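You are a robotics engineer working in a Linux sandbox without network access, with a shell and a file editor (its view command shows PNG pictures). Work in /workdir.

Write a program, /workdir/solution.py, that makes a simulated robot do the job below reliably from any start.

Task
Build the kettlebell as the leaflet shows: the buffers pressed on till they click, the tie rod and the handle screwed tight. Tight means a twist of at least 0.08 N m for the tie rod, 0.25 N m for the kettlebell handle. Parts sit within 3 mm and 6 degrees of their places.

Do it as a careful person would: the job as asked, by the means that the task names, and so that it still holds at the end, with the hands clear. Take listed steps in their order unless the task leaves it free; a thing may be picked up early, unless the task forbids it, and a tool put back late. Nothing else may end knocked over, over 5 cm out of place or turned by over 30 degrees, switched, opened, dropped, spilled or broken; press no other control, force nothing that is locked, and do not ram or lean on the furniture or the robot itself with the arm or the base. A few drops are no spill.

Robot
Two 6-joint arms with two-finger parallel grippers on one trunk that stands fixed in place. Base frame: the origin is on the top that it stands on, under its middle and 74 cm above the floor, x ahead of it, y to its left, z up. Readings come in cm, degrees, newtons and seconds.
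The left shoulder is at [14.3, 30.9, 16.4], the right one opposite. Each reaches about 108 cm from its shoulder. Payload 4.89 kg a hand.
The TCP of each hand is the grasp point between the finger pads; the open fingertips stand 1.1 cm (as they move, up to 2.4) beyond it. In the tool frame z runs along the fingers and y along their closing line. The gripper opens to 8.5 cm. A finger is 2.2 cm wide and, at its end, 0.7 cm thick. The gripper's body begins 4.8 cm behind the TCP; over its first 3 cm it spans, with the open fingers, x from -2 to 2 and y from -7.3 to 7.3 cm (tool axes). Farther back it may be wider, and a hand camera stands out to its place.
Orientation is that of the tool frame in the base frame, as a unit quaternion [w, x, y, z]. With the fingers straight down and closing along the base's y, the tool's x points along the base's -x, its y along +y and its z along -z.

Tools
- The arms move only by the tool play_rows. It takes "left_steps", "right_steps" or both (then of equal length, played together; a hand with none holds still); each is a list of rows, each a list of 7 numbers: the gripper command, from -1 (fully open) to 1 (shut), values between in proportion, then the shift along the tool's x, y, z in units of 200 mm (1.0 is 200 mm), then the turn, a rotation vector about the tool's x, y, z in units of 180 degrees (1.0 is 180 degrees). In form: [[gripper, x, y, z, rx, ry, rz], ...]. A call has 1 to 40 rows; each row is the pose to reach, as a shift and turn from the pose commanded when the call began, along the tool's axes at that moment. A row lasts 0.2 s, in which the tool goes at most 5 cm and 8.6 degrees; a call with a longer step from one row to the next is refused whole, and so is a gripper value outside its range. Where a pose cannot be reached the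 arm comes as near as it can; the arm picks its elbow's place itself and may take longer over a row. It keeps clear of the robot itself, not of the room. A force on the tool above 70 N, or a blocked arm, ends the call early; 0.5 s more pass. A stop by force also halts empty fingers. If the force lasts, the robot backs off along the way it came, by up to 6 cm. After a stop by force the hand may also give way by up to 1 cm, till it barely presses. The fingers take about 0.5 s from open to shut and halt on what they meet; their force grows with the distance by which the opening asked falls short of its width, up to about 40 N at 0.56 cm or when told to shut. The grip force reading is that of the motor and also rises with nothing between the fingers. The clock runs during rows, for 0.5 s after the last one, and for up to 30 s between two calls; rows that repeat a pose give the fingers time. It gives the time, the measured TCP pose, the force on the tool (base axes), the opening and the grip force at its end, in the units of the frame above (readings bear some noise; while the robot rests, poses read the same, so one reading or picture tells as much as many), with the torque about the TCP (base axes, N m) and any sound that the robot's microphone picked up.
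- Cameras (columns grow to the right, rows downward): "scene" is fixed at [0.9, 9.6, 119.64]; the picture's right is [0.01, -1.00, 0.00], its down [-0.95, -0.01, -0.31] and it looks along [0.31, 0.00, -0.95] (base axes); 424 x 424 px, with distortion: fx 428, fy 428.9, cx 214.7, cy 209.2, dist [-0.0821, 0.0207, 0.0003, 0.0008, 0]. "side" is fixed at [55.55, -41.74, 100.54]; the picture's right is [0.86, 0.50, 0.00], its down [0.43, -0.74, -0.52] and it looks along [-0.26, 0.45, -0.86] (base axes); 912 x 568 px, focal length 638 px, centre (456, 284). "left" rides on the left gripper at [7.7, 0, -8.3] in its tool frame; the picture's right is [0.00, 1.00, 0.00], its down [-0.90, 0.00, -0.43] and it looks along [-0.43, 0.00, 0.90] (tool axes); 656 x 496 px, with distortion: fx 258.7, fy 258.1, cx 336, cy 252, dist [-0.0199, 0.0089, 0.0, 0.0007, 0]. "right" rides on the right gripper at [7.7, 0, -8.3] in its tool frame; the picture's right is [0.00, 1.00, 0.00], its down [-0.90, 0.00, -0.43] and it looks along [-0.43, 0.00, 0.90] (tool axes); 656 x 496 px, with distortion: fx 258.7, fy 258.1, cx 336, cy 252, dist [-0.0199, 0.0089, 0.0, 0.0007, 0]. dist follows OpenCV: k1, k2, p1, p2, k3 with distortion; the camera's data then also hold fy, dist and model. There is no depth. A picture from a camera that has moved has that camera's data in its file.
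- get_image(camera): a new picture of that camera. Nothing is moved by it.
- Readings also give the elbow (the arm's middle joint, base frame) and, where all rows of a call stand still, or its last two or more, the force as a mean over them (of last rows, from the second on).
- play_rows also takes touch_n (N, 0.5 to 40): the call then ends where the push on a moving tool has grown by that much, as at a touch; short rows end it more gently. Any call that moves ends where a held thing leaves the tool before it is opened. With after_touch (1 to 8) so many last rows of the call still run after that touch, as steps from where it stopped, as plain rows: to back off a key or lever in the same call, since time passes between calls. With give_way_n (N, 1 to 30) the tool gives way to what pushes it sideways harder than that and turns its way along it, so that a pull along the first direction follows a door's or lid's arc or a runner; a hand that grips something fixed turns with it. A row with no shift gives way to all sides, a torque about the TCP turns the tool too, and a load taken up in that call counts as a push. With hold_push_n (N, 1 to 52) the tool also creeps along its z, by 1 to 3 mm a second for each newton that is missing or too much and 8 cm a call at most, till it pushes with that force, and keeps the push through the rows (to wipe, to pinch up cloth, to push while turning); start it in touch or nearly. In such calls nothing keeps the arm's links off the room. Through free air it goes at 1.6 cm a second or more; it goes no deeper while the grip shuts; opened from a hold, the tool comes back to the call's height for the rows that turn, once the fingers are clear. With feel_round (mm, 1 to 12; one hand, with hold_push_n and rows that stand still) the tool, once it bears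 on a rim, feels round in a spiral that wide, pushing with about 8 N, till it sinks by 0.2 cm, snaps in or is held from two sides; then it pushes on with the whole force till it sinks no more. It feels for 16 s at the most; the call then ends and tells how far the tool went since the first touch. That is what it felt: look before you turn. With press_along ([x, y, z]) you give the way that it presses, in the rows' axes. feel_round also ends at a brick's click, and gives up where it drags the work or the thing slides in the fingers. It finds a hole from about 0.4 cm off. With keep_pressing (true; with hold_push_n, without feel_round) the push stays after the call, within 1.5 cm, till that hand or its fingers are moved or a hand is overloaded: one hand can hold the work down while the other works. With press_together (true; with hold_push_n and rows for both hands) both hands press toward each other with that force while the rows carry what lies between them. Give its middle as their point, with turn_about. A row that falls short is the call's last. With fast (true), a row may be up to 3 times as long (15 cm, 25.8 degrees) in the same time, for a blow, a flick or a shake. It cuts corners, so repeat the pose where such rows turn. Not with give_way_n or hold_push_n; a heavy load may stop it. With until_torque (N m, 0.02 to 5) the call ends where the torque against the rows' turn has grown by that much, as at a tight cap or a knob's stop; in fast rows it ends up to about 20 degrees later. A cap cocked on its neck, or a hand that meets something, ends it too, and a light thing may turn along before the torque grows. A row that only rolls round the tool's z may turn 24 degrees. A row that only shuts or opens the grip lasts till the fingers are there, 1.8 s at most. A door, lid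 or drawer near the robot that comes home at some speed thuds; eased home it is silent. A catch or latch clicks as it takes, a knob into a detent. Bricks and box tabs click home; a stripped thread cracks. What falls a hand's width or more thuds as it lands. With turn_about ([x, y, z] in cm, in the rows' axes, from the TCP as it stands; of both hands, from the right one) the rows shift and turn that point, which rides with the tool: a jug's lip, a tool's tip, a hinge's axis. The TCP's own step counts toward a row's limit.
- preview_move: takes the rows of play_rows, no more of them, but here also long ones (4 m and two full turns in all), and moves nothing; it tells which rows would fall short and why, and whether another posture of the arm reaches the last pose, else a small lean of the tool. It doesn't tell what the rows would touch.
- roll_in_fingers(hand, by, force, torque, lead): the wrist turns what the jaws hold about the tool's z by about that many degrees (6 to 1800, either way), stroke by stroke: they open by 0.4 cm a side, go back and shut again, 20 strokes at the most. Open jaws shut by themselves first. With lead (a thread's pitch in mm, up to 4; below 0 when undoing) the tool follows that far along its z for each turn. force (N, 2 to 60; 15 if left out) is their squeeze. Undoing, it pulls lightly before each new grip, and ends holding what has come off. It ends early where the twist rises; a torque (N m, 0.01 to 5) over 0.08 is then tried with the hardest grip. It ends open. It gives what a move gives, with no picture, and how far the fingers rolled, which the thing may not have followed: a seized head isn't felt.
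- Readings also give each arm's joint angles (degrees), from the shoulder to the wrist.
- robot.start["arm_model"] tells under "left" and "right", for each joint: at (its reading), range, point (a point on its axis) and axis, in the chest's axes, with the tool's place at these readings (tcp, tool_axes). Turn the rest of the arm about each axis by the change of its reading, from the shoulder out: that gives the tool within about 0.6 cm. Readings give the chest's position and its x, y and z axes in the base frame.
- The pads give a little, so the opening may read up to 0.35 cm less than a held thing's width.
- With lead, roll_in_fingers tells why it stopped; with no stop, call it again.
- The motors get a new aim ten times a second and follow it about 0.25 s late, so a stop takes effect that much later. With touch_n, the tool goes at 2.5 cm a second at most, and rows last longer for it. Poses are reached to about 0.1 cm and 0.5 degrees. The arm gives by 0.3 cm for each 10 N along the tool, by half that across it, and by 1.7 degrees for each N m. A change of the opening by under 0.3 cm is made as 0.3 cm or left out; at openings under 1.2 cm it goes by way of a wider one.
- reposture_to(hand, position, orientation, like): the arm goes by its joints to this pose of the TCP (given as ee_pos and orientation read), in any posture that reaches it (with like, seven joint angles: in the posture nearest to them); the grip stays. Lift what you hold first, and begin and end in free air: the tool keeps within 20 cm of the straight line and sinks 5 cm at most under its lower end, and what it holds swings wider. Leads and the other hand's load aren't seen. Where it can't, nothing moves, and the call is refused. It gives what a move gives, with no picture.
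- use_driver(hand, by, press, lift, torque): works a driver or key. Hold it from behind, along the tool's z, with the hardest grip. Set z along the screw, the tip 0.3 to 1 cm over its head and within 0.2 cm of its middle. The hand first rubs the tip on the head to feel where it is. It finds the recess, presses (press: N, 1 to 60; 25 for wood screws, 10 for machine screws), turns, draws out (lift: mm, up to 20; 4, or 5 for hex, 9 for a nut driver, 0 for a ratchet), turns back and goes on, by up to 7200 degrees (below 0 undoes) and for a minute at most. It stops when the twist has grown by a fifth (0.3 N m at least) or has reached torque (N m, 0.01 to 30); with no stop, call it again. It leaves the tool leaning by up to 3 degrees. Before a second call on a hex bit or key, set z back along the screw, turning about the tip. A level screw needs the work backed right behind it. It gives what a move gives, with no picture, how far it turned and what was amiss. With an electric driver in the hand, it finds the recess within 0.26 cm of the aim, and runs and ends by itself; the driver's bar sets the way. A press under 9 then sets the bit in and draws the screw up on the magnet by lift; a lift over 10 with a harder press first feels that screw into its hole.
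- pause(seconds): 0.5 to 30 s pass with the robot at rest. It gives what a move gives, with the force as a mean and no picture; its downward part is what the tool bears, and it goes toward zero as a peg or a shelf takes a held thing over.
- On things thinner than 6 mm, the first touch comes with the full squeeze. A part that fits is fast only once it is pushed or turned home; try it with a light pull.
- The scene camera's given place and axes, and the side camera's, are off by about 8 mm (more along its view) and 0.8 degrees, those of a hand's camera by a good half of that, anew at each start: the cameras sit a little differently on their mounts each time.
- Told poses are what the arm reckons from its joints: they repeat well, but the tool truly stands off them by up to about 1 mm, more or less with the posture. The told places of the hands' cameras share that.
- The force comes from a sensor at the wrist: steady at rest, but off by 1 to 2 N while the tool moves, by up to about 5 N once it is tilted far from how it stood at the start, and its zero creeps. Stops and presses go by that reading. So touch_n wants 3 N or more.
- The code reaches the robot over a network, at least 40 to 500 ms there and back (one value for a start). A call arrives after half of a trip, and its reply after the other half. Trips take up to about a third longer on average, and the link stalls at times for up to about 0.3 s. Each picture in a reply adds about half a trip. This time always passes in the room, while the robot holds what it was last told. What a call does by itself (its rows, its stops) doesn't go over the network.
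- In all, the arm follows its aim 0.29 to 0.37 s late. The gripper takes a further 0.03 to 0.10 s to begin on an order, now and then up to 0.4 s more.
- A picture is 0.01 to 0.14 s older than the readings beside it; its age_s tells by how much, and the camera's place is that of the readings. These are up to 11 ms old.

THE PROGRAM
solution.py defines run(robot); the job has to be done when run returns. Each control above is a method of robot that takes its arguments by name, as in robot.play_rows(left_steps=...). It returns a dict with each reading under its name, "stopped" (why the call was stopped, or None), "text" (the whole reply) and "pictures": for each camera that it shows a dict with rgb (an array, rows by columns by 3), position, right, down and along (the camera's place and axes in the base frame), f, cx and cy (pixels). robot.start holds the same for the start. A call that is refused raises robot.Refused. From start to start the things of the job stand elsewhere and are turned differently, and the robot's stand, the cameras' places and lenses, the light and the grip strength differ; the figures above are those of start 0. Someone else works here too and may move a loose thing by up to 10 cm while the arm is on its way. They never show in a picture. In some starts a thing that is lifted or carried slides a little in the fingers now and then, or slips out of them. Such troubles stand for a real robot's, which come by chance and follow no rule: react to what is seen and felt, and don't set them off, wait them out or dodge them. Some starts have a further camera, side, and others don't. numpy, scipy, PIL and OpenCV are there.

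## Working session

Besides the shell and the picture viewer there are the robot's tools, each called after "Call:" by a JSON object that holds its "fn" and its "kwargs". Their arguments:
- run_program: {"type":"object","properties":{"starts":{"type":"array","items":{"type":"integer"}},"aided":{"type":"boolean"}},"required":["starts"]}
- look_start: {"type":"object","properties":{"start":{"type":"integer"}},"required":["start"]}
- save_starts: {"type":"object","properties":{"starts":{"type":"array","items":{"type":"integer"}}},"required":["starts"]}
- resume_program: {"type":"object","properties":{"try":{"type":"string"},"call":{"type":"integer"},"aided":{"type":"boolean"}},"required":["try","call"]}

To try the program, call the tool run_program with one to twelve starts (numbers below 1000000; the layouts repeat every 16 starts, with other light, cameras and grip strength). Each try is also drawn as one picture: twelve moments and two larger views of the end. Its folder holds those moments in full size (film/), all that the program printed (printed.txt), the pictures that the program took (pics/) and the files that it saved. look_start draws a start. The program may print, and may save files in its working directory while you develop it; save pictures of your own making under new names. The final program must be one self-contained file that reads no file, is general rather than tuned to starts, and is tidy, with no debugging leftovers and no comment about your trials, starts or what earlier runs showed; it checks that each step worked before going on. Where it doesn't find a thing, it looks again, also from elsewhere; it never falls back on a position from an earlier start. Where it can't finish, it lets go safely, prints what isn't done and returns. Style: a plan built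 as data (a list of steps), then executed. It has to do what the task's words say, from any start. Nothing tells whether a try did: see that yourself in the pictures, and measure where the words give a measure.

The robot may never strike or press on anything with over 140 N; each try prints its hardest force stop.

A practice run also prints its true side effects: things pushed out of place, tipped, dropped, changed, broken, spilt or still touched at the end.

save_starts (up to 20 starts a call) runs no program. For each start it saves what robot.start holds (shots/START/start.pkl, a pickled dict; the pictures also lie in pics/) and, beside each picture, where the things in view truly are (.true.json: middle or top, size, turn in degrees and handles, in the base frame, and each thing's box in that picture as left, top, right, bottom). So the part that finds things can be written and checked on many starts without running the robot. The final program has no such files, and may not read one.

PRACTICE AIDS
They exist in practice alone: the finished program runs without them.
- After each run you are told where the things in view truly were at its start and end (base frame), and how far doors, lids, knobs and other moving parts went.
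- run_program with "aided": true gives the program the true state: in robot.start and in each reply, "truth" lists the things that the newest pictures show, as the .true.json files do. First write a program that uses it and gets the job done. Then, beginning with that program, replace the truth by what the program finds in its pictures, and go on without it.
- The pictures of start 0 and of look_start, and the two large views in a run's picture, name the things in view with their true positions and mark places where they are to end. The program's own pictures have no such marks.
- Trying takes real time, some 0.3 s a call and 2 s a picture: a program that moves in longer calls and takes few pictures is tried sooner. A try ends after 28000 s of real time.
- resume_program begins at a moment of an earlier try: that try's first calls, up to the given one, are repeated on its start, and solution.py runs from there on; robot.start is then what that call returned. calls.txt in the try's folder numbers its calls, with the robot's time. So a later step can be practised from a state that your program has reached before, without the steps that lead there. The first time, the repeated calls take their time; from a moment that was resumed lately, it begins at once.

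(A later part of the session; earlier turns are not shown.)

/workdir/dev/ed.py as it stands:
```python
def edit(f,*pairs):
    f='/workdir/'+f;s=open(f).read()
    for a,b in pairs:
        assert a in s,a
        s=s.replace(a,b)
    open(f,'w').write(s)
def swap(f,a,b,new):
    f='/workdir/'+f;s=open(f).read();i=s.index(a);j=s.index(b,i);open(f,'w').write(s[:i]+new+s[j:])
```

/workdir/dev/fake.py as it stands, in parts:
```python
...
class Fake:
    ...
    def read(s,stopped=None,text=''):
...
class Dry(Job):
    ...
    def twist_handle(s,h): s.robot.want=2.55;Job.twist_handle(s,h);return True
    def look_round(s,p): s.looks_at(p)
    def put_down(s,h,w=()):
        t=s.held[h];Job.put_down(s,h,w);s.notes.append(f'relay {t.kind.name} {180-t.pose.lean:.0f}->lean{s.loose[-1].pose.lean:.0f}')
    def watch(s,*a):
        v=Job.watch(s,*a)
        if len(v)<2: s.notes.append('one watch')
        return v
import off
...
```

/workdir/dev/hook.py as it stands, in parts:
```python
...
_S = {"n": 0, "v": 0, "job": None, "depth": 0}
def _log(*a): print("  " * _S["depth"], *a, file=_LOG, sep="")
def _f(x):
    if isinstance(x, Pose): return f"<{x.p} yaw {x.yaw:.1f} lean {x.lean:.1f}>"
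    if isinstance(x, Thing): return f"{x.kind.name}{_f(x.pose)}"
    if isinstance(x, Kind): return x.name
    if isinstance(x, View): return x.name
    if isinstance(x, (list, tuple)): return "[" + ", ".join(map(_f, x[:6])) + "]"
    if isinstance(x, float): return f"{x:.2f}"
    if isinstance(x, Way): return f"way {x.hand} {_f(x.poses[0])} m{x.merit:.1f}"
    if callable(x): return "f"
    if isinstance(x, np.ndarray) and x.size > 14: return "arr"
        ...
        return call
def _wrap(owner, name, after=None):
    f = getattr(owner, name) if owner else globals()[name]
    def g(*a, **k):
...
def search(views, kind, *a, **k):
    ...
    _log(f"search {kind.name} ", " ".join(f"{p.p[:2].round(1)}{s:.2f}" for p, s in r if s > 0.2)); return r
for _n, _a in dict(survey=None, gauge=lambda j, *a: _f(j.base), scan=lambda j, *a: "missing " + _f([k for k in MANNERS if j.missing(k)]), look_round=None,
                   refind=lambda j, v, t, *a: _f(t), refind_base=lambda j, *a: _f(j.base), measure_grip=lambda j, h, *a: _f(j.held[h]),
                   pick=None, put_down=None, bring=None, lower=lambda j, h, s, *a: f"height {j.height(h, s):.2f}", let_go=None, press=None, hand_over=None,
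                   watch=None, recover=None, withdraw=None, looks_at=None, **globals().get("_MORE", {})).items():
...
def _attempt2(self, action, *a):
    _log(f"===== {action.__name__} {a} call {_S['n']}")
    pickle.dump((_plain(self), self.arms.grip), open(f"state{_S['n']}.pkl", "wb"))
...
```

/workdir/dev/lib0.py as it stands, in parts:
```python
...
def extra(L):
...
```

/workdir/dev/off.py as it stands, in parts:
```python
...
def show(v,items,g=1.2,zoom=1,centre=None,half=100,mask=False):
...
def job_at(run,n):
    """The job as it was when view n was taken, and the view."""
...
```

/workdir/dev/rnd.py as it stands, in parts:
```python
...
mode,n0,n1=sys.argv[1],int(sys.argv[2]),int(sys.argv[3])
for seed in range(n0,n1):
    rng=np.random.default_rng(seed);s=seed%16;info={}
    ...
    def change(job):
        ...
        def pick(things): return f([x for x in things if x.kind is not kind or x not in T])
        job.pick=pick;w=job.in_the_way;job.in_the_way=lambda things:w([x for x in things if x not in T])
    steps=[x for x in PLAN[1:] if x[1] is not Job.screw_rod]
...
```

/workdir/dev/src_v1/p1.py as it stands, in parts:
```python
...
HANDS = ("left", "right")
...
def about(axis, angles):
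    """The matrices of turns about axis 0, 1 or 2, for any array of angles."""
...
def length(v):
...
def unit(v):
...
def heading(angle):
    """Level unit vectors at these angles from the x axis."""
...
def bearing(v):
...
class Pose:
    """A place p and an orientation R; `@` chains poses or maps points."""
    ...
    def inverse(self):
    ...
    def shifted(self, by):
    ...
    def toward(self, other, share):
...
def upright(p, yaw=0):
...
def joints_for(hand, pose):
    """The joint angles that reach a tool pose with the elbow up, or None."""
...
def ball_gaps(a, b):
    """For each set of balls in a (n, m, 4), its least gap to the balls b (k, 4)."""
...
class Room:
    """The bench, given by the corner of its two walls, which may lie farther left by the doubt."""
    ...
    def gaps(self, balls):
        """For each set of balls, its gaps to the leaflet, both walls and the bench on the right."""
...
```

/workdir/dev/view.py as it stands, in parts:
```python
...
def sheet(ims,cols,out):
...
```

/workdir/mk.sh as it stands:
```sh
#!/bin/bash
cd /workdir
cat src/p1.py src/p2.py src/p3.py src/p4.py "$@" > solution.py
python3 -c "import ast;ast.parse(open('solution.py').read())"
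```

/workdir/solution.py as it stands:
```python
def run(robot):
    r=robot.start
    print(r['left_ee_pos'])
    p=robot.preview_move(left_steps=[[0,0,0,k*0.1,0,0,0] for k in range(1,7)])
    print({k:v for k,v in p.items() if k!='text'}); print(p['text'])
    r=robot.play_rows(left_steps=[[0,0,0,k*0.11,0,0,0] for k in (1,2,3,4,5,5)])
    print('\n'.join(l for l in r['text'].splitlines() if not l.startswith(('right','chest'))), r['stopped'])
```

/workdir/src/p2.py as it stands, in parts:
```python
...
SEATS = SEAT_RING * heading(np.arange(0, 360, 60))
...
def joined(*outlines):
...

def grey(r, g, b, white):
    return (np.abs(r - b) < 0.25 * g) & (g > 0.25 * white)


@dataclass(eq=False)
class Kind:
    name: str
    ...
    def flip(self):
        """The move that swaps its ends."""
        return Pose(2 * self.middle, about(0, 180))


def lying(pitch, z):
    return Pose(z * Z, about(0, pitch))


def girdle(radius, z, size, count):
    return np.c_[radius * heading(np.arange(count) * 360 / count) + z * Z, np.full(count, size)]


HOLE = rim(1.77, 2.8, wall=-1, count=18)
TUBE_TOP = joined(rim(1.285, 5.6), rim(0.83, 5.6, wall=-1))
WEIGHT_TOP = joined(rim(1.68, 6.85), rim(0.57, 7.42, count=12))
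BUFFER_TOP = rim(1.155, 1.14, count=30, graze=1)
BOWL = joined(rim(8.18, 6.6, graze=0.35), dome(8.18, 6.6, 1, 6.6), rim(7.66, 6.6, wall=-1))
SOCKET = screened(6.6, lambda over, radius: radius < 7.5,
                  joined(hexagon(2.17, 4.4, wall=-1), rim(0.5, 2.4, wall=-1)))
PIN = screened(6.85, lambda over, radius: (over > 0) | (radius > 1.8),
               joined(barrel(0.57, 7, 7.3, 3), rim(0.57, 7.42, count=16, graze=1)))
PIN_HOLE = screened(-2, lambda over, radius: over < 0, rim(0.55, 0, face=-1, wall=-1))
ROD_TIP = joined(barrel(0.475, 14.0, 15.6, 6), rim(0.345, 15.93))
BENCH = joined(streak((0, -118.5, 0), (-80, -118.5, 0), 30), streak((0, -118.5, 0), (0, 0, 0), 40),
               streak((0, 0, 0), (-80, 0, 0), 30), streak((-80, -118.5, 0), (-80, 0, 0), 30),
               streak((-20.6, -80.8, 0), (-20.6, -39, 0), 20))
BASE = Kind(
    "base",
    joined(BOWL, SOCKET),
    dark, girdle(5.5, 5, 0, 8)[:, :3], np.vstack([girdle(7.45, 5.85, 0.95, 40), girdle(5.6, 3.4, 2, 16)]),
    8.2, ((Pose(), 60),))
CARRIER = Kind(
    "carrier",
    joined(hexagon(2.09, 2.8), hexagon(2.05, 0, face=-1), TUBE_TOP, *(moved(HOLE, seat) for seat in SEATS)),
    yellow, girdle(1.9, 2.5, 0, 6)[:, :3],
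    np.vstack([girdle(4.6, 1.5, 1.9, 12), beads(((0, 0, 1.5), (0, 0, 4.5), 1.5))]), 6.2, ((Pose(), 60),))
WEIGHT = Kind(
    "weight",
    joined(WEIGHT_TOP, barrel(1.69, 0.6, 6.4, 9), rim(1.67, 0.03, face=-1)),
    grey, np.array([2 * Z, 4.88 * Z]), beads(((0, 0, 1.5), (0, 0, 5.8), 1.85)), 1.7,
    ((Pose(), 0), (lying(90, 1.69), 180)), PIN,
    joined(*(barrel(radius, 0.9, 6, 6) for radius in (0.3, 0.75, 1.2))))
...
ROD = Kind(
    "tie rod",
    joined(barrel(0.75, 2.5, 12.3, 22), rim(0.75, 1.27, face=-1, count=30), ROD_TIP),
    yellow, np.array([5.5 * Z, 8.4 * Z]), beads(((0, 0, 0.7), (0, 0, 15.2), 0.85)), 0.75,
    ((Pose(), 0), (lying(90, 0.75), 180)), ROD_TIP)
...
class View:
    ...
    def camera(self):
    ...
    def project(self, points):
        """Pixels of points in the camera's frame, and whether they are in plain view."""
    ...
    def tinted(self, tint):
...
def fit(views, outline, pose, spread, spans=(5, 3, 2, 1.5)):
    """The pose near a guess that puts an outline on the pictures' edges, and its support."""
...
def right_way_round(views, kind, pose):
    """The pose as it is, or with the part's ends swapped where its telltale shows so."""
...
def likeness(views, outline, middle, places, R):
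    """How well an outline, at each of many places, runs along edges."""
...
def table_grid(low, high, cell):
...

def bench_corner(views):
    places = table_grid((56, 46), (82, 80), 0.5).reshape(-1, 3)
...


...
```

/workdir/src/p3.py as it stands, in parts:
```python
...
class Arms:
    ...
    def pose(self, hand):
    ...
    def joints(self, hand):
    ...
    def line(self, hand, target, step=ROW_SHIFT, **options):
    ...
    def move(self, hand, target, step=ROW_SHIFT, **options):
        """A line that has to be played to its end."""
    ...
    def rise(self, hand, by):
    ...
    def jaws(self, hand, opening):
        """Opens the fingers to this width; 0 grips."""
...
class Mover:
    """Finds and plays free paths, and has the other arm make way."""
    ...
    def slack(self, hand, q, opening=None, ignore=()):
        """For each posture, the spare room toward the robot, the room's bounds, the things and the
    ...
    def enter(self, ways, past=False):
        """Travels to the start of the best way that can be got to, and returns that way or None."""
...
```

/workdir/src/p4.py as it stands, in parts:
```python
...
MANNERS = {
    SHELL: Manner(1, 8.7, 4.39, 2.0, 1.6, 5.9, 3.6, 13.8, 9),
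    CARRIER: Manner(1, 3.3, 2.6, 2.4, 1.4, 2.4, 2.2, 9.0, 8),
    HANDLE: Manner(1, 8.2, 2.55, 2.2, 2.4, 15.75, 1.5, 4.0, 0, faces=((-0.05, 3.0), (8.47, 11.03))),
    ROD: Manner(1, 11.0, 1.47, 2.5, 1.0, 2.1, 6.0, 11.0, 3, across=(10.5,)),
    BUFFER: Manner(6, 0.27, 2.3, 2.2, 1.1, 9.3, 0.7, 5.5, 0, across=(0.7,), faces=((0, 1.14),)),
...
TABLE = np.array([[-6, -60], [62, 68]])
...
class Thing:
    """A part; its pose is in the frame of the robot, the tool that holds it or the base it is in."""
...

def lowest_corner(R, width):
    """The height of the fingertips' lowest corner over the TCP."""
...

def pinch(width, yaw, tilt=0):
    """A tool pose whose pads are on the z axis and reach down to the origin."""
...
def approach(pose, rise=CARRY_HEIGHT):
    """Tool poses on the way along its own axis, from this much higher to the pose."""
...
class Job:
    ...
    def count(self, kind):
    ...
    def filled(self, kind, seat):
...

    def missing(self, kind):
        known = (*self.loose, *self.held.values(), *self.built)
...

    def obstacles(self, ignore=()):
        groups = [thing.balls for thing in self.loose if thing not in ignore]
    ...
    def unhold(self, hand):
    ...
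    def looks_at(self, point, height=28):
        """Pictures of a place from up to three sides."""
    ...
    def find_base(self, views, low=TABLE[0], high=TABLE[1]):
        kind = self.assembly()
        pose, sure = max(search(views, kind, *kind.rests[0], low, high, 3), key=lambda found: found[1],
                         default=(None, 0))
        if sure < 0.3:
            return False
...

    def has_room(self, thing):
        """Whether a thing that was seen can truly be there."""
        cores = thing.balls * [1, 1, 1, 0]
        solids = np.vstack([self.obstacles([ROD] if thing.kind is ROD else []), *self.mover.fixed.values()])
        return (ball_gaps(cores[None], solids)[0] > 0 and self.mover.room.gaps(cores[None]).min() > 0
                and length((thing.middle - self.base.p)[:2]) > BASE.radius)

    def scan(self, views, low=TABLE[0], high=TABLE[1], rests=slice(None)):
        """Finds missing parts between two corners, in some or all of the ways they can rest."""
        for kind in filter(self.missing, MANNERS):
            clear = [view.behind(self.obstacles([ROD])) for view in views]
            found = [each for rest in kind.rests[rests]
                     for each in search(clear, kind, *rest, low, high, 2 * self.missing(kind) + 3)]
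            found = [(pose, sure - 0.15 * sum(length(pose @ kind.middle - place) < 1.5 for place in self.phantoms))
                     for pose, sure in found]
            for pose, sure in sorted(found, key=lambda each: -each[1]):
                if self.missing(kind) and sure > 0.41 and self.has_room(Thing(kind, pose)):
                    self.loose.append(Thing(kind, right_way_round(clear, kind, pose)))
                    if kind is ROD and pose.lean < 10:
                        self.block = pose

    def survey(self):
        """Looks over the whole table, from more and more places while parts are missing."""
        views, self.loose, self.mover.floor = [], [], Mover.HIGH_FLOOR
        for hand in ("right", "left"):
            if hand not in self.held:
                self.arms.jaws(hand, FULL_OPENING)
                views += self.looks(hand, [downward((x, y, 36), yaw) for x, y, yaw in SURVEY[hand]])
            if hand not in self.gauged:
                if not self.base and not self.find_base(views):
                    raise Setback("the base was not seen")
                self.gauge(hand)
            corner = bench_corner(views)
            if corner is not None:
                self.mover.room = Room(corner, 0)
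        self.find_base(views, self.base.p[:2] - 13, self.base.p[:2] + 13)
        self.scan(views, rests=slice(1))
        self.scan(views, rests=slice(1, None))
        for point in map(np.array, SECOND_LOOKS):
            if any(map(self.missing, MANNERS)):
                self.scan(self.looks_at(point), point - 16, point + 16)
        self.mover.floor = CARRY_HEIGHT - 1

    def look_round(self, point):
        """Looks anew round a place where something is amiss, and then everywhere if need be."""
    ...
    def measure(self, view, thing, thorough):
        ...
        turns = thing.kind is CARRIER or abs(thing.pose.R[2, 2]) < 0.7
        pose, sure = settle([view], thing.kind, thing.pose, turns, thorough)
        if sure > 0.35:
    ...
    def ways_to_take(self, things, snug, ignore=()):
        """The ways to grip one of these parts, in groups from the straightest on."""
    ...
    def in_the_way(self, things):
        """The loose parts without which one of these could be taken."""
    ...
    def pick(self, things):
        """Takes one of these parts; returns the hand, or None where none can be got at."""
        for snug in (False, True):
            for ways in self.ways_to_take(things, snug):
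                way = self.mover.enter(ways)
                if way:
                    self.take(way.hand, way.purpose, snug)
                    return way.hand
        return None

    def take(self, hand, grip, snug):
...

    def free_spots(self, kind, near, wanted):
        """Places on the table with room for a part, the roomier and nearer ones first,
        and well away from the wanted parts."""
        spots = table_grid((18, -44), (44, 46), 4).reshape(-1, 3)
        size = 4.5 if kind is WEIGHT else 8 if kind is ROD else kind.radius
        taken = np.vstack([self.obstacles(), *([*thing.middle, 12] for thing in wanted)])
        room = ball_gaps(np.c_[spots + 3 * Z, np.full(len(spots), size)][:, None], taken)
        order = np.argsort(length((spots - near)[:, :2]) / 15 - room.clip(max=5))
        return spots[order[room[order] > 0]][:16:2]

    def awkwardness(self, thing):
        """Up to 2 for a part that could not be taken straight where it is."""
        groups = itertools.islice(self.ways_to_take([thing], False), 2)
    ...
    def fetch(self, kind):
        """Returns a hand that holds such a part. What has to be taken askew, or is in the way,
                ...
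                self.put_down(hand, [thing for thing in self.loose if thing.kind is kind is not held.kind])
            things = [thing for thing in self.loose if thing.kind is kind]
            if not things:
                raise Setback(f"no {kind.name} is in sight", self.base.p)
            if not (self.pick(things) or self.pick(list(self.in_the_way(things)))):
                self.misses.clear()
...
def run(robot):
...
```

```bash
cd /workdir/dev && cat > u10.py <<'E'
import sys
sys.argv=['x','w',sys.argv[1],str(int(sys.argv[1])+1),'11']
from fake import *
tr=Mover.travel;cnt=[0]
def travel(self,hand,target,then=(),past=False):
    try: tr(self,hand,target,then,past);print('ok',hand,target.p.round(1),round(target.yaw-180),round(180-target.lean))
    except NoWay as e:
        cnt[0]+=1
        if cnt[0]<7: print('NoWay',hand,target.p.round(1),round(target.yaw-180),round(180-target.lean),e,'from',self.arms.joints(hand).round(),'to',joints_for(hand,target).round(),self.slack(hand,np.array([self.arms.joints(hand),joints_for(hand,target)])).round(1).tolist(),flush=True)
        raise
Mover.travel=travel
exec(open('rnd.py').read())
E
python3 u10.py 13 | cut -c1-260 | head -16; python3 u10.py 48 | cut -c1-260 | head -16
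```

```text
ok right [19.1  1.1 13.6] -5 0
ok right [16.8 16.7 13.6] -30 0
NoWay right [ 6.6 22.6 13.7] -30 45 the other arm cannot make way from [ 67.  19. 100. 119.  90.  97.] to [ 91.  40.  70.  83. 127. 130.] [[9.9, 32.1, 39.4, 35.4, 17.8, 6.5, 1.6], [2.7, 40.8, 59.1, 23.1, 14.8, 10.6, 1.6]]
NoWay right [ 6.6 22.6 13.7] -210 45 the other arm cannot make way from [ 67.  19. 100. 119.  90.  97.] to [ 91.  40.  70.  83. 127. -50.] [[9.9, 32.1, 39.4, 35.4, 17.8, 6.5, 1.6], [2.7, 40.8, 59.1, 23.1, 14.8, 10.6, 1.6]]
NoWay right [11.  20.  13.8] -30 30 the other arm cannot make way from [ 67.  19. 100. 119.  90.  97.] to [ 83.  30.  84. 101. 117. 116.] [[9.9, 32.1, 39.4, 35.4, 17.8, 6.5, 1.6], [5.3, 37.0, 51.7, 28.3, 15.8, 7.9, 1.7]]
NoWay right [11.  20.  13.8] -210 30 the other arm cannot make way from [ 67.  19. 100. 119.  90.  97.] to [ 83.  30.  84. 101. 117. -64.] [[9.9, 32.1, 39.4, 35.4, 17.8, 6.5, 1.6], [5.0, 37.0, 51.7, 28.3, 15.8, 7.9, 1.7]]
ok right [14.1 18.2 13.8] -30 15
ok right [16.7 16.8 13.8] -30 15
NoWay right [ 6.6 22.6 13.7] -30 45 the other arm cannot make way from [ 75.  23.  93. 112. 104. 106.] to [ 91.  40.  70.  83. 127. 130.] [[6.3, 34.4, 45.3, 32.7, 16.8, 6.8, 1.7], [2.7, 40.8, 59.1, 23.1, 14.8, 10.6, 1.6]]
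NoWay right [ 6.6 22.6 13.7] -210 45 the other arm cannot make way from [ 75.  23.  93. 112. 104. 106.] to [ 91.  40.  70.  83. 127. -50.] [[6.3, 34.4, 45.3, 32.7, 16.8, 6.8, 1.7], [2.7, 40.8, 59.1, 23.1, 14.8, 10.6, 1.6]]
ok right [14.1 18.2 13.8] -30 15
ok right [16.7 16.8 13.8] -30 15
ok right [14.1 18.2 13.8] -30 15
ok right [16.7 16.8 13.8] -30 15
ok right [14.1 18.2 13.8] -30 15
ok right [16.7 16.8 13.8] -30 15
NoWay right [14.7 16.5 13.1] -223 30 the other arm cannot make way from [ 11.  -6. 100.  94.  90.  11.] to [ 79.  29.  87.  99. 115. -55.] [[13.0, 15.6, 14.5, 81.0, 12.9, 6.2, 20.9], [6.9, 32.6, 46.9, 38.5, 7.4, 6.3, 1.7]]
NoWay right [14.7 16.5 13.1] -43 30 the other arm cannot make way from [ 11.  -6. 100.  94.  90.  11.] to [ 79.  29.  87.  99. 115. 125.] [[13.0, 15.6, 14.5, 81.0, 12.9, 6.2, 20.9], [6.2, 32.6, 46.9, 38.5, 7.4, 5.9, 1.7]]
NoWay right [11.1 19.8 13.1] -223 45 the other arm cannot make way from [ 11.  -6. 100.  94.  90.  11.] to [ 85.  40.  70.  78. 124. -42.] [[13.0, 15.6, 14.5, 81.0, 12.9, 6.2, 20.9], [2.4, 35.8, 52.7, 31.4, 6.6, 4.1, 1.7]]
NoWay right [11.1 19.8 13.1] -43 45 the other arm cannot make way from [ 11.  -6. 100.  94.  90.  11.] to [ 85.  40.  70.  78. 124. 138.] [[13.0, 15.6, 14.5, 81.0, 12.9, 6.2, 20.9], [2.4, 35.8, 52.7, 31.4, 6.6, 3.5, 1.7]]
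ok right [16.5  2.8 13.9] -30 15
ok right [ 42.2 -32.1  13.9] -30 15
NoWay right [14.7 16.5 13.1] -223 30 the other arm cannot make way from [-11.  -2. 121. 105.  85.  19.] to [ 79.  29.  87.  99. 115. -55.] [[13.6, 15.6, 14.7, 88.0, 8.5, 5.2, 1.5], [6.9, 32.9, 46.9, 38.5, 7.4, 5.3, 0.8]]
NoWay right [14.7 16.5 13.1] -43 30 the other arm cannot make way from [-11.  -2. 121. 105.  85.  19.] to [ 79.  29.  87.  99. 115. 125.] [[13.6, 15.6, 14.7, 88.0, 8.5, 5.2, 1.5], [6.2, 32.9, 46.9, 38.5, 7.4, 5.3, 0.8]]
ok right [18.9 -8.2 13.7] -345 0
ok right [18.  -8.  13.7] -330 0
ok right [18.  -8.  13.7] -330 0
ok right [18.  -8.  13.7] -330 0
ok right [18.  -8.  13.7] -330 0
ok right [18.  -8.  13.7] -330 0
ok right [18.  -8.  13.7] -330 0
ok right [18.  -8.  13.7] -330 0
```

```bash
cd /workdir/dev && python3 - <<'E'
from ed import *
edit('src/p4.py',("table_grid((18, -44), (44, 46), 4)","table_grid((22, -42), (44, 44), 4)"),
("""            for ways in self.ways_to_take(things, snug):
                way = self.mover.enter(ways)
                if way:
                    self.take(way.hand, way.purpose, snug)
                    return way.hand
        return None
""","""            for ways in map(best_of, self.ways_to_take(things, snug)):
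                way = self.mover.enter(ways)
                if way:
                    self.take(way.hand, way.purpose, snug)
                    return way.hand
                self.misses += [way.purpose.tool for way in ways]
        return None
"""),
("""    def free_spots(""","""    def ways_to_shove(self, thing):
        \"\"\"The ways for shut fingers to push a part on the table to where it has more room.\"\"\"
        others, balls = self.obstacles([thing]), thing.balls
        for ahead in heading(np.arange(0, 360, 15)):
            room = ball_gaps(np.array([balls + [*far * ahead, 0] for far in (0, 2, 4, 6)]), others)
            if room.min() < min(room[0], 0) - 0.3 or length((thing.middle + 6 * ahead - self.base.p)[:2]) < 9:
                continue
            behind = np.max((thing.middle - balls[:, :3]) @ ahead + balls[:, 3]) + 1.3
            place = (thing.middle - behind * ahead) * [1, 1, 0] + 0.3 * Z
            for yaw, tilt, far in itertools.product(range(0, 360, 30), range(-45, 46, 15), (3.5, 6.5)):
                start = pinch(0, bearing(ahead) + yaw, tilt).shifted(place)
                end = start.shifted(far * ahead)
                poses = [*approach(start), start.toward(end, 0.5), *approach(end)[::-1]]
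                for hand in HANDS:
                    yield self.mover.way(hand, poses, 0.1, [thing], purpose=thing, snug=True,
                                         cost=abs(tilt) / 30 - far - min(room[-1], 3))

    def shove(self, things):
        \"\"\"Pushes one of these hemmed-in parts out into the open, if that can be done.\"\"\"
        way = next(filter(None, (self.mover.enter(self.ways_to_shove(thing)) for thing in things)), None)
        if way:
            arms, hand = self.arms, way.hand
            arms.jaws(hand, 0)
            if not arms.line(hand, way.poses[3], step=2, touch_n=5):
                arms.line(hand, way.poses[5], step=0.5, touch_n=15, free=False)
            arms.move(hand, approach(arms.aim[hand])[0], step=2.5)
            arms.jaws(hand, FULL_OPENING)
            self.look_round(way.purpose.middle)
        return way

    def free_spots("""),
("""self.pick(list(self.in_the_way(things)))):""","""self.pick(list(self.in_the_way(things))) or self.shove(things)):"""))
edit('dev/fake.py',("""    def look_round(s,p): s.looks_at(p)
""","""    def look_round(s,p): s.looks_at(p)
    def shove(s,T):
        t=time.time();w=Job.shove(s,T)
        if w:
            d=w.poses[5].p-w.poses[3].p;w.purpose.pose=w.purpose.pose.shifted(d-0.5*unit(d));s.notes.append(f'shove {length(d):.1f} {time.time()-t:.0f}s')
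        return w
"""))
edit('dev/rnd.py',("job.pick=pick;","job.pick=pick;g=job.shove;job.shove=lambda things:g([x for x in things if x not in T]);"),("for seed in range(n0,n1):","for seed in (range(n0,n1) if n0>=0 else map(int,sys.argv[5:])):"))
E
(timeout 500 python3 rnd.py w -1 0 11 1 13 14 17 23 31 34 > f1.txt 2>&1 &) ; timeout 500 python3 rnd.py w -1 0 11 45 46 48 55 59 67 79 > f2.txt 2>&1; sleep 12; cat f1.txt f2.txt | sed 's/relay weight//g;s/calls.*noway/nw/;s/put weight.*carrier//' | cut -c1-190
```

```text
1 [47.5  2.9  1.7] 9.6 ax 83 1 FAIL : Setback('the weight is out of reach') [49.503 40.436  3.44 ] nw 0 [] 10s
13 [20.4  1.   1.7] 10.9 ax 18 13 ok nw 4 ['snug weight', ' 90->lean90', ' 75->lean90', ' 75->lean90', ' 45->lean0'] 5s
14 [46.8  0.8  1.7] 10.3 ax 60 14 FAIL : Setback('the weight is out of reach') [26.57  31.501  3.44 ] nw 0 ['shove 3.5 10s', 'shove 3.5 12s'] 35s
17 [30.8 -1.4  1.7] 9.0 ax 83 1 FAIL : Setback('the weight is out of reach') [43.663 47.848  3.44 ] nw 0 [] 5s
23 [ 33.4 -13.4   1.7] 9.8 ax 59 7 FAIL : Setback('there is no place to put the shell down') None nw 0 ['shove 6.5 7s'] 8s
31 [45.2 13.3  1.7] 10.1 ax 86 15 ok nw 0 ['shove 3.5 11s', ' 90->lean90', ' 45->lean0'] 14s
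45 [32.8 -5.9  1.7] 9.7 ax 84 13 FAIL : Setback('the weight cannot be taken from above') None nw 0 ['shove 3.5 4s', 'shove 3.5 3s', 'shove 3.5 4s', 'shove 3.5 3s', 'shove 3.5 4s', 'shove 3.5
46 [46.6  2.3  1.7] 10.8 ax 74 14 ok nw 0 ['shove 6.5 10s', ' 45->lean0'] 12s
48 [19.1 12.   1.7] 10.0 ax 60 0 ok nw 2 ['shove 6.5 7s', 'shove 6.5 7s', ' 75->lean90', ' 45->lean0'] 18s
55 [ 20.2 -11.1   1.7] 9.2 ax 68 7 FAIL : Setback('the weight is out of reach') [ 20.186 -11.1     1.69 ] nw 0 [] 7s
59 [44.8  8.3  1.7] 10.9 ax 28 11 ok nw 0 ['shove 6.5 5s', ' 90->lean90', ' 45->lean0'] 8s
67 [ 30.8 -13.5   1.7] 9.1 ax 77 3 FAIL : Setback('the weight is out of reach') [25.2   46.657  3.44 ] nw 0 ['shove 3.5 1s'] 4s
79 [28.2  4.2  1.7] 9.7 ax 87 15 FAIL : Setback('the weight is out of reach') [48.695 43.044  3.44 ] nw 0 [] 2s
```

```bash
cd /workdir/dev && python3 - <<'E'
from ed import *
swap('src/p4.py','    def free_spots(','    def awkwardness','''    def free_spots(self, kind, near, wanted):
        """Places on the table with room for a part; the best are roomy, near, in the middle
        of the table and away from the wanted parts."""
        spots = table_grid((14, -54), (48, 52), 4).reshape(-1, 3)
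        size = {WEIGHT: 4.5, ROD: 8}.get(kind, kind.radius)
        room = ball_gaps(np.c_[spots + 3 * Z, np.full(len(spots), size)][:, None], self.obstacles())
        cost = length((spots - near)[:, :2]) / 15 - room.clip(max=5) + (24 - spots[:, 0]).clip(0)
        for thing in wanted:
            cost += (12 + size - length(spots - thing.middle)).clip(0)
        return spots[room > 0][np.argsort(cost[room > 0])][:20:2]

''')
E
cat > resume.py <<'E'
"""resume.py RUN STEPNAME_REGEX [extra.py]: builds a solution.py that goes on from that step of a run."""
import sys,glob,re,pickle,base64,subprocess
d=glob.glob(f'/workdir/runs/{sys.argv[1]}*')[0]
steps=[l for l in open(d+'/log.txt') if l.startswith('=====')]
i=next(k for k,l in enumerate(steps) if re.search(sys.argv[2],l));call=int(steps[i].split()[-1])
blob=base64.b64encode(open(f'{d}/state{call}.pkl','rb').read()).decode()
open('/workdir/dev/_res.py','w').write(f'''
import base64
_init = Job.__init__
def _init2(job, robot):
    _init(job, robot)
    s, grip = pickle.loads(base64.b64decode("{blob}")); K = {{k.name: k for k in MANNERS}}; P = lambda p: p and Pose(*p)
    job.base, job.block = P(s["base"]), P(s["block"]); job.mover.room = Room(*s["room"]); job.mover.floor = s["floor"]
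    job.loose = [Thing(K[k], P(p)) for k, p in s["loose"]]; job.built = [Thing(K[k], P(p)) for k, p in s["built"]]
    job.mounts.update({{h: P(m) for h, m in s["mounts"].items()}}); job.gauged = set(HANDS); job.arms.grip = grip
Job.__init__ = _init2
PLAN = PLAN[{i}:]
''')
subprocess.run(['/workdir/mk.sh','dev/hook.py','dev/_res.py',*['dev/'+f for f in sys.argv[3:]]],check=True)
print('try',d.split('/')[-1],'call',call,steps[i])
E
python3 - <<'E'
from ed import *
edit('dev/hook.py',("pick=None, put_down=None,","take=None, shove=None, put_down=None,"),
("    if isinstance(x, Kind): return x.name\n","    if isinstance(x, Kind): return x.name\n    if isinstance(x, Grip): return f\"{_f(x.thing)} rank {x.rank}\"\n"),
("""def _wrap(owner""","""_settle = settle
def settle(views, kind, guess, turns, thorough, *a):
    q = _S.get("quiet"); _S["quiet"] = True; r = _settle(views, kind, guess, turns, thorough, *a); _S["quiet"] = q
    if not q: _log(f"settle {(r[0].p - guess.p)} {r[1]:.2f}")
    return r
def _wrap(owner"""))
E
cat > x_drop.py <<'E'

# drop test: lets parts fall over the assembly and photographs the outcome
def _drop(job, kind, where, z):
    hand = job.fetch(kind)
    grip = job.held[hand].pose.inverse()
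    job.mover.enter(job.mover.way(hand, [upright(job.base.p + where + z * Z, yaw) @ grip], 5, [BASE]) for yaw in range(0, 360, 30))
    job.arms.jaws(hand, 7); job.unhold(hand); job.robot.pause(seconds=2)
    job.arms.rise(hand, 8)
    job.looks_at(job.base.p)
PLAN = [("d", _drop, WEIGHT, np.array(w), 13) for w in _WHERE]
E
echo '_WHERE=[(0,5,0),(-3,-3,0),(4,-4,0)]' > x_cfg.py; python3 resume.py 019_start4 "insert_weight \(2" x_cfg.py x_drop.py; head -5 ../runs/019_start4/calls.txt; sed -n 86,96p ../runs/019_start4/calls.txt | cut -c1-100
```

```text
try 019_start4 call 110 ===== insert_weight (2,) call 110

1 1.3 s play_rows
2 3.4 s play_rows
3 3.9 s get_image
4 7.1 s play_rows
5 7.5 s get_image
86 189.4 s play_rows
87 189.8 s get_image
88 191.6 s play_rows
89 195.0 s play_rows
90 198.5 s play_rows
91 200.2 s play_rows
92 202.1 s play_rows
93 207.6 s play_rows
94 209.3 s play_rows
95 209.8 s get_image
96 211.6 s play_rows
```

Call:
{"fn": "resume_program", "kwargs": {"try": "019_start4", "call": 110}}

```text
start 4: the program ran to its end; ended at 373 s after 58 calls; force stops 0; side effects: none; picture: runs/021_start4/film.png
truly, at the start (base frame, cm): kettlebell base middle [39.9, 8.2, 3.3], turned -98.0 degrees; weight carrier middle [29.0, 40.7, 2.8], turned 97.0 degrees; steel weight middle [52.3, 40.6, 3.8], turned -36.0 degrees; steel weight middle [18.6, 28.0, 3.8], turned 150.0 degrees; steel weight middle [37.9, 54.7, 3.8], turned 38.0 degrees; steel weight middle [52.8, 52.6, 3.8], turned -158.0 degrees; steel weight middle [26.5, 14.2, 3.8], turned 142.0 degrees; steel weight middle [24.7, 2.1, 3.8], turned -12.0 degrees; top shell middle [33.7, -17.9, 5.0], turned -178.0 degrees; rubber buffer middle [3.5, 7.5, 0.6], turned 101.0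 degrees; rubber buffer middle [14.9, -14.5, 0.6], turned 179.0 degrees; rubber buffer middle [46.0, -4.8, 0.6], turned -124.0 degrees; rubber buffer middle [27.9, 28.7, 0.6], turned -86.0 degrees; rubber buffer middle [14.6, 5.6, 0.6], turned 166.0 degrees; rubber buffer middle [19.4, -21.9, 0.6], turned 176.0 degrees; tie rod middle [30.5, -3.5, 8.2], turned -90.0 degrees
truly, at the end (base frame, cm): kettlebell base middle [39.9, 8.2, 3.3], turned -98.0 degrees; weight carrier middle [39.9, 8.2, 5.2], turned 142.0 degrees; steel weight middle [31.5, 24.6, 1.7], turned -143.0 degrees; steel weight middle [40.5, 12.3, 6.2], turned 51.0 degrees; steel weight middle [44.0, 4.3, 9.0], turned -91.0 degrees; steel weight middle [36.8, 5.1, 9.0], turned 83.0 degrees; steel weight middle [43.7, 9.8, 6.2], turned -167.0 degrees; steel weight middle [24.7, 2.1, 3.8], turned -12.0 degrees; top shell middle [33.7, -17.9, 5.0], turned -178.0 degrees; rubber buffer middle [3.5, 7.5, 0.6], turned 101.0 degrees; rubber buffer middle [14.9, -14.5, 0.6], turned 179.0 degrees; rubber buffer middle [46.0, -4.8, 0.6], turned -124.0 degrees; rubber buffer middle [27.9, 28.7, 0.6], turned -86.0 degrees; rubber buffer middle [14.6, 5.6, 0.6], turned 166.0 degrees; rubber buffer middle [19.4, -21.9, 0.6], turned 176.0 degrees; tie rod middle [30.5, -3.5, 8.2], turned -90.0 degrees
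The kettlebell is built.
calls 58 cpu 2
```

```bash
cd /workdir/dev && grep -n "LOOK\|=====\|! \|heard" ../runs/021_start4/log.txt | cut -c1-60 | tr '\n' ';' | cut -c1-1500; cat > u11.py <<'E'
from off import *
run=sys.argv[1];ims=[]
for n in sys.argv[2:]:
    job,v=job_at(run,n);ims.append(show(v,[],centre=job.base.p+6*Z,half=130,zoom=1.5,g=1.0))
sheet(ims,3,'a.png')
E
python3 u11.py 021 3 4 5 8 9 10 13 14 15
```

```text
1:===== _drop (Kind(name='weight', outline=<function joined.;11:    #5 LOOK v1 left;16:  #8 LOOK v2 left;27:  #16 LOOK v3 left;29:  #18 LOOK v4 left;31:  #20 LOOK v5 left;33:===== _drop (Kind(name='weight', outline=<function joined;42:    #24 LOOK v6 left;47:  #27 LOOK v7 left;58:  #35 LOOK v8 left;60:  #37 LOOK v9 left;62:  #39 LOOK v10 left;64:===== _drop (Kind(name='weight', outline=<function joined;73:    #43 LOOK v11 left;78:  #46 LOOK v12 left;83:#50 t356 L 2r  [43.92  4.21 20.71] y-29.9 l0.2 w7.0 F[-0.;89:  #54 LOOK v13 left;91:  #56 LOOK v14 left;93:  #58 LOOK v15 left;
```

View /workdir/dev/a.png

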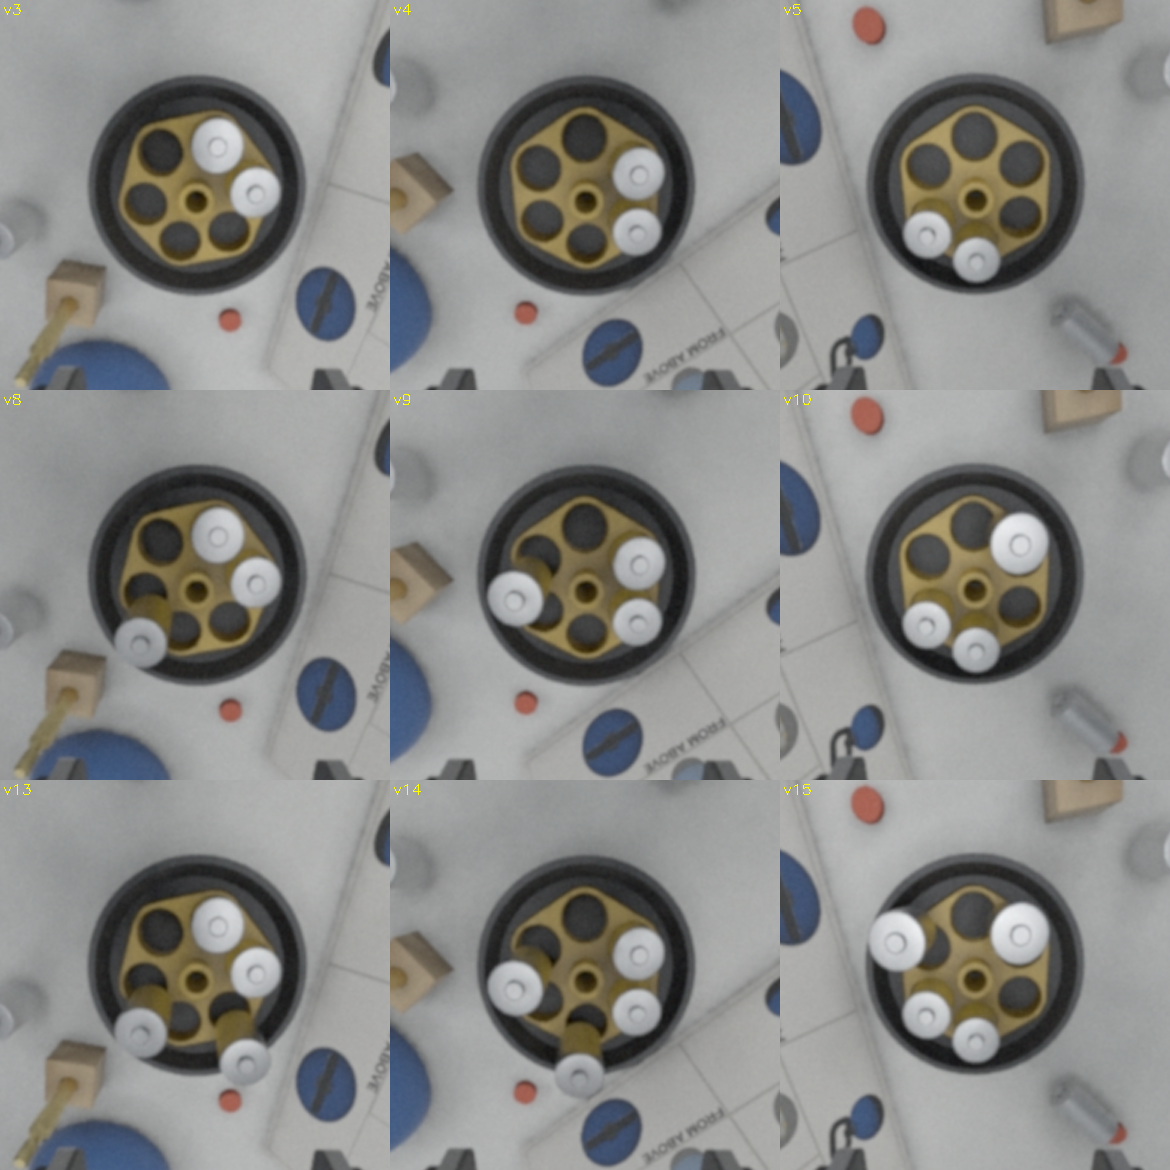

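```bash
cd /workdir/dev && python3 - <<'E'
from ed import *
swap('src/p2.py','def settle(','def bench_corner','''def settle(views, kind, guess, spread, thorough):
    """The best pose near a guess, and how sure that is; if thorough, from many starts round it."""
    starts = [0 * Z, *(0.7 * heading(np.arange(0, 360, 60))), *(1.3 * heading(np.arange(30, 390, 30)))]
    best = guess, 0
    for start in starts if thorough else starts[:1]:
        pose, sure = fit(views, kind.outline, guess.shifted(start), spread)
        if kind.shines(pose):
            sure *= min(1, 2.2 * likeness(views, kind.sheen, kind.middle, pose.p[None], pose.R)[0])
        best = max(best, (pose, sure), key=lambda found: found[1])
        if sure > 0.65 or best[1] < 0.12:
            break
    return best


def guesses(views, kind, rest, period, low, high):
    """Rough poses in which a kind may rest between two corners, each after its score.
    Its colour narrows down the places and turns; among these its outline decides."""
    cell, margin = 0.5, 20
    grid = table_grid(np.subtract(low, margin * cell), np.add(high, margin * cell), cell)
    grid = grid + (rest @ kind.middle) * Z
    hits, looks = np.zeros((2, *grid.shape[:2]))
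    for view in views:
        pixels, seen = view.project(view.camera.inverse() @ grid)
        hits += seen & view.pick(view.tinted(kind.tint), pixels)
        looks += seen
    hull = hits / (looks + 0.1)
    if kind.tint is dark:
        hull += 0.25 - ndimage.uniform_filter(hull, 61).clip(0.25)
    outline = joined(kind.outline, kind.sheen) if kind.shines(rest) else kind.outline
    places = grid[margin:-margin, margin:-margin]
    best, turns = np.zeros((2, *places.shape[:2]))
    for yaw in np.arange(0, max(period, 1), 7.5 if kind.radius > 2 or kind is ROD else 15):
        R = about(2, yaw) @ rest.R
        cells = np.rint((kind.core - kind.middle) @ R[:2].T / cell).astype(int) + margin
        gate = np.mean([hull[i:i + len(best), j:j + best.shape[1]] for i, j in cells], axis=0) > 0.7
        score = np.zeros(best.shape)
        score[gate] = likeness(views, outline, kind.middle, places[gate] - R @ kind.middle, R)
        turns[score > best], best = yaw, np.maximum(best, score)
    for peak in map(tuple, np.argwhere((best > 0.08) & (best == ndimage.maximum_filter(best, 7)))):
        R = about(2, turns[peak]) @ rest.R
        yield best[peak], Pose(places[peak] - R @ kind.middle, R)


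def leading(scored, count):
    return [pose for _, pose in sorted(scored, key=lambda each: -each[0])[:count]]


def search(views, kind, low, high, tries, rests=slice(None)):
    """Poses of a kind on the table, in some or all of its rests, each with how sure it is."""
    return [settle(views, kind, guess, (1, 1, 0, 0, 0, 8 * bool(period)), kind.shines(guess))
            for rest, period in kind.rests[rests]
            for guess in leading(guesses(views, kind, rest, period, low, high), tries)]


def search_aloft(views, kind, low, high, pitches, possible):
    """The same for a part that has fallen on other things, and so may be at any height and pitch."""
    kind, found = replace(kind, tint=any_colour) if kind is WEIGHT else kind, []
    for pitch in pitches:
        R, period = about(0, pitch), 360 if pitch % 90 else 180 if pitch else kind.rests[0][1]
        scored = [(score, guess) for z in np.arange(2, 12, 1.2 if pitch else 0.6)
                  for score, guess in guesses(views, kind, Pose(z * Z - R @ kind.middle, R), period, low, high)
                  if possible(Thing(kind, guess))]
        found += [settle(views, kind, guess, (1, 1, 1, 10, 10, 8 * bool(period)), bool(pitch))
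                  for guess in leading(scored, 4)]
    return found


''')
edit('src/p2.py',
("""def grey(""","""def any_colour(r, g, b, white):
    return g >= 0


def grey("""),
("""        return Pose(2 * self.middle, about(0, 180))
""","""        return Pose(2 * self.middle, about(0, 180))

    def shines(self, pose):
        return self.sheen is not None and 45 < pose.lean < 135


@dataclass(eq=False)
class Thing:
    \"\"\"A part; its pose is in the frame of the robot, the tool that holds it or the base it is in.\"\"\"
    kind: Kind
    pose: Pose

    @property
    def middle(self):
        return self.pose @ self.kind.middle

    @property
    def balls(self):
        return placed(self.kind.body, self.pose)


def placed(balls, pose):
    return np.c_[pose @ balls[:, :3], balls[:, 3]]
"""))
swap('src/p4.py','@dataclass(eq=False)\nclass Thing','def lowest_corner','')
edit('src/p4.py',
("""        kind = self.assembly()
        pose, sure = max(search(views, kind, *kind.rests[0], low, high, 3), key=lambda found: found[1],
                         default=(None, 0))
""","""        found = search(views, self.assembly(), low, high, 3)
        pose, sure = max(found, key=lambda each: each[1], default=(None, 0))
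"""),
("settle([view], thing.kind, thing.pose, turns, thorough)","settle([view], thing.kind, thing.pose, (1, 1, 0, 0, 0, 8 * turns), thorough)"),
("""    def missing(self, kind):""","""    def over_base(self, thing):
        return length((thing.middle - self.base.p)[:2]) < BASE.radius

    def missing(self, kind):"""),
("""    def obstacles(self, ignore=()):""","""    def lost(self):
        return [kind for kind in MANNERS if self.missing(kind)]

    def obstacles(self, ignore=()):"""),
("""            things = [thing for thing in self.loose if thing.kind is kind]
            if not things:""","""            things = [thing for thing in self.loose if thing.kind is kind]
            things = list(filter(self.over_base, things)) or things
            if not things:"""))
swap('src/p4.py','    def has_room(','    def survey(','''    def has_room(self, thing):
        """Whether a thing that was seen can truly be there."""
        cores, aloft = thing.balls * [1, 1, 1, 0], thing.middle[2] > 4
        solids = np.vstack([self.obstacles([BASE, ROD] if thing.kind is ROD else [BASE]),
                            *self.mover.fixed.values()])
        assembly = self.obstacles([ROD, *self.loose]) * [1, 1, 1, 0.5 if aloft else 1]
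        return (ball_gaps(cores[None], np.vstack([solids, assembly]))[0] > 0
                and self.mover.room.gaps(cores[None]).min() > 0 and (aloft or not self.over_base(thing)))

    def accept(self, views, kind, found, least):
        """Takes the surest of these finds for the missing parts of a kind."""
        scored = [(sure - 0.15 * sum(length(pose @ kind.middle - place) < 1.5 for place in self.phantoms), pose)
                  for pose, sure in found]
        for pose in leading((each for each in scored if each[0] > least), None):
            if self.missing(kind) and self.has_room(Thing(kind, pose)):
                self.loose.append(Thing(kind, right_way_round(views, kind, pose)))
                if kind is ROD and pose.lean < 10 and pose.p[2] < 1:
                    self.block = pose

    def scan(self, views, low=TABLE[0], high=TABLE[1], rests=slice(None)):
        """Finds missing parts on the table, between two corners."""
        for kind in self.lost():
            clear = [view.behind(self.obstacles([ROD])) for view in views]
            self.accept(clear, kind, search(clear, kind, low, high, 2 * self.missing(kind) + 3, rests), 0.41)

    def scan_aloft(self, views, low, high):
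        """Finds missing parts that have fallen on the assembly or on other things."""
        clear = [view.behind(self.obstacles([ROD]) * [1, 1, 1, 0.8]) for view in views]
        for seat in SEATS + MANNERS[WEIGHT].seat * Z:
            if self.count(CARRIER) and self.missing(WEIGHT) and not self.filled(WEIGHT, seat):
                if fit(views, WEIGHT_TOP, self.base @ Pose(seat), (0.1, 0.1, 0, 0, 0, 0), (2, 1.5))[1] > 0.5:
                    self.built.append(Thing(WEIGHT, Pose(seat)))
        for pitches in ((0,), (90, 60, 30)):
            for kind in self.lost():
                self.accept(clear, kind, search_aloft(clear, kind, low, high, pitches, self.has_room), 0.45)

''')
edit('src/p4.py',
("""            if any(map(self.missing, MANNERS)):
                self.scan(self.looks_at""","""            if self.lost():
                self.scan(self.looks_at"""),
("""        if any(map(self.missing, MANNERS)):
            self.survey()
""","""        if self.lost() and self.count(CARRIER) + len(self.gauged) > 1:
            self.scan_aloft(self.looks_at(self.base.p), self.base.p[:2] - 10, self.base.p[:2] + 10)
        if self.lost():
            self.survey()
            self.scan_aloft(views, low, high)
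""".replace(" and self.count(CARRIER) + len(self.gauged) > 1","")))
edit('dev/hook.py',("def settle(views, kind, guess, turns, thorough, *a):","def settle(views, kind, guess, *a):"),("_settle(views, kind, guess, turns, thorough, *a)","_settle(views, kind, guess, *a)"),
("""for _n, _a in dict(""","""_aloft = search_aloft
def search_aloft(views, kind, *a, **k):
    _S["quiet"] = True; r = _aloft(views, kind, *a, **k); _S["quiet"] = False
    _log(f"aloft {kind.name} ", " ".join(f"{(p @ kind.middle).round(1)}l{p.lean:.0f}:{s:.2f}" for p, s in r if s > 0.25)); return r
for _n, _a in dict(scan_aloft=lambda j, *a: "missing " + _f(j.lost()), """),
("""_log(f"===== {action.__name__} {a} call""","""_log(f"===== {action.__name__} {a if len(str(a)) < 9 else ''} call"""))
E
cat > u12.py <<'E'
from off import *
import off
al=off.search_aloft
def sa(v,k,*a):
    t=time.time();r=al(v,k,*a);print('  aloft',a[2]," ".join(f"{(p @ k.middle).round(1)}l{p.lean:.0f}:{s:.2f}" for p, s in r if s > 0.25),'%.0fs'%(time.time()-t));return r
off.search_aloft=sa
for ns in ((3,4,5),(8,9,10),(13,14,15)):
    J=[job_at('021',n) for n in ns];job=J[0][0];V=[v for _,v in J];print(ns,job.missing(WEIGHT))
    if ns[0]==3: job.built.pop()
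    job.scan_aloft(V,job.base.p[:2]-10,job.base.p[:2]+10);print([(t.middle.round(1),round(t.pose.lean)) for t in job.loose if job.over_base(t)],len(job.built))
E
python3 u12.py
```

```text
(3, 4, 5) 1
  aloft (0,) [39.1  4.6  4.8]l5:0.35 [39.1  4.5  4.8]l6:0.37 [36.9 10.7  8.1]l3:0.52 [36.9 10.7  8.2]l3:0.54 1s
[(array([36.9, 10.7,  8.2]), 3)] 3
(8, 9, 10) 2
  aloft (0,) [36.8  5.1  8.6]l1:0.66 [36.8  5.1  8.6]l1:0.66 [36.8  5.1  8.6]l1:0.66 [36.8  5.1  8.6]l1:0.66 1s
  aloft (90, 60, 30) [41.3 12.1  5.8]l13:0.74 [41.5 12.4  5.9]l17:0.66 [43.5  4.2  3.1]l31:0.55 [42.3  9.2  5.7]l25:0.52 42s
[(array([36.8,  5.1,  8.6]), 1)] 3
(13, 14, 15) 3
  aloft (0,) [36.8  5.1  8.6]l0:0.66 [36.8  5.1  8.6]l0:0.66 [43.9  4.3  8.8]l0:0.64 [36.8  5.1  8.6]l0:0.66 1s
  aloft (90, 60, 30) [40.2  1.6  6.4]l101:0.29 [40.2  1.8  8.8]l91:0.26 [41.3 12.   5.8]l13:0.72 [41.4 12.1  5.8]l14:0.68 [44.4 10.3  6. ]l16:0.71 [41.   5.8  5.1]l35:0.39 41s
[(array([36.8,  5.1,  8.6]), 0), (array([43.9,  4.3,  8.8]), 0)] 3
```

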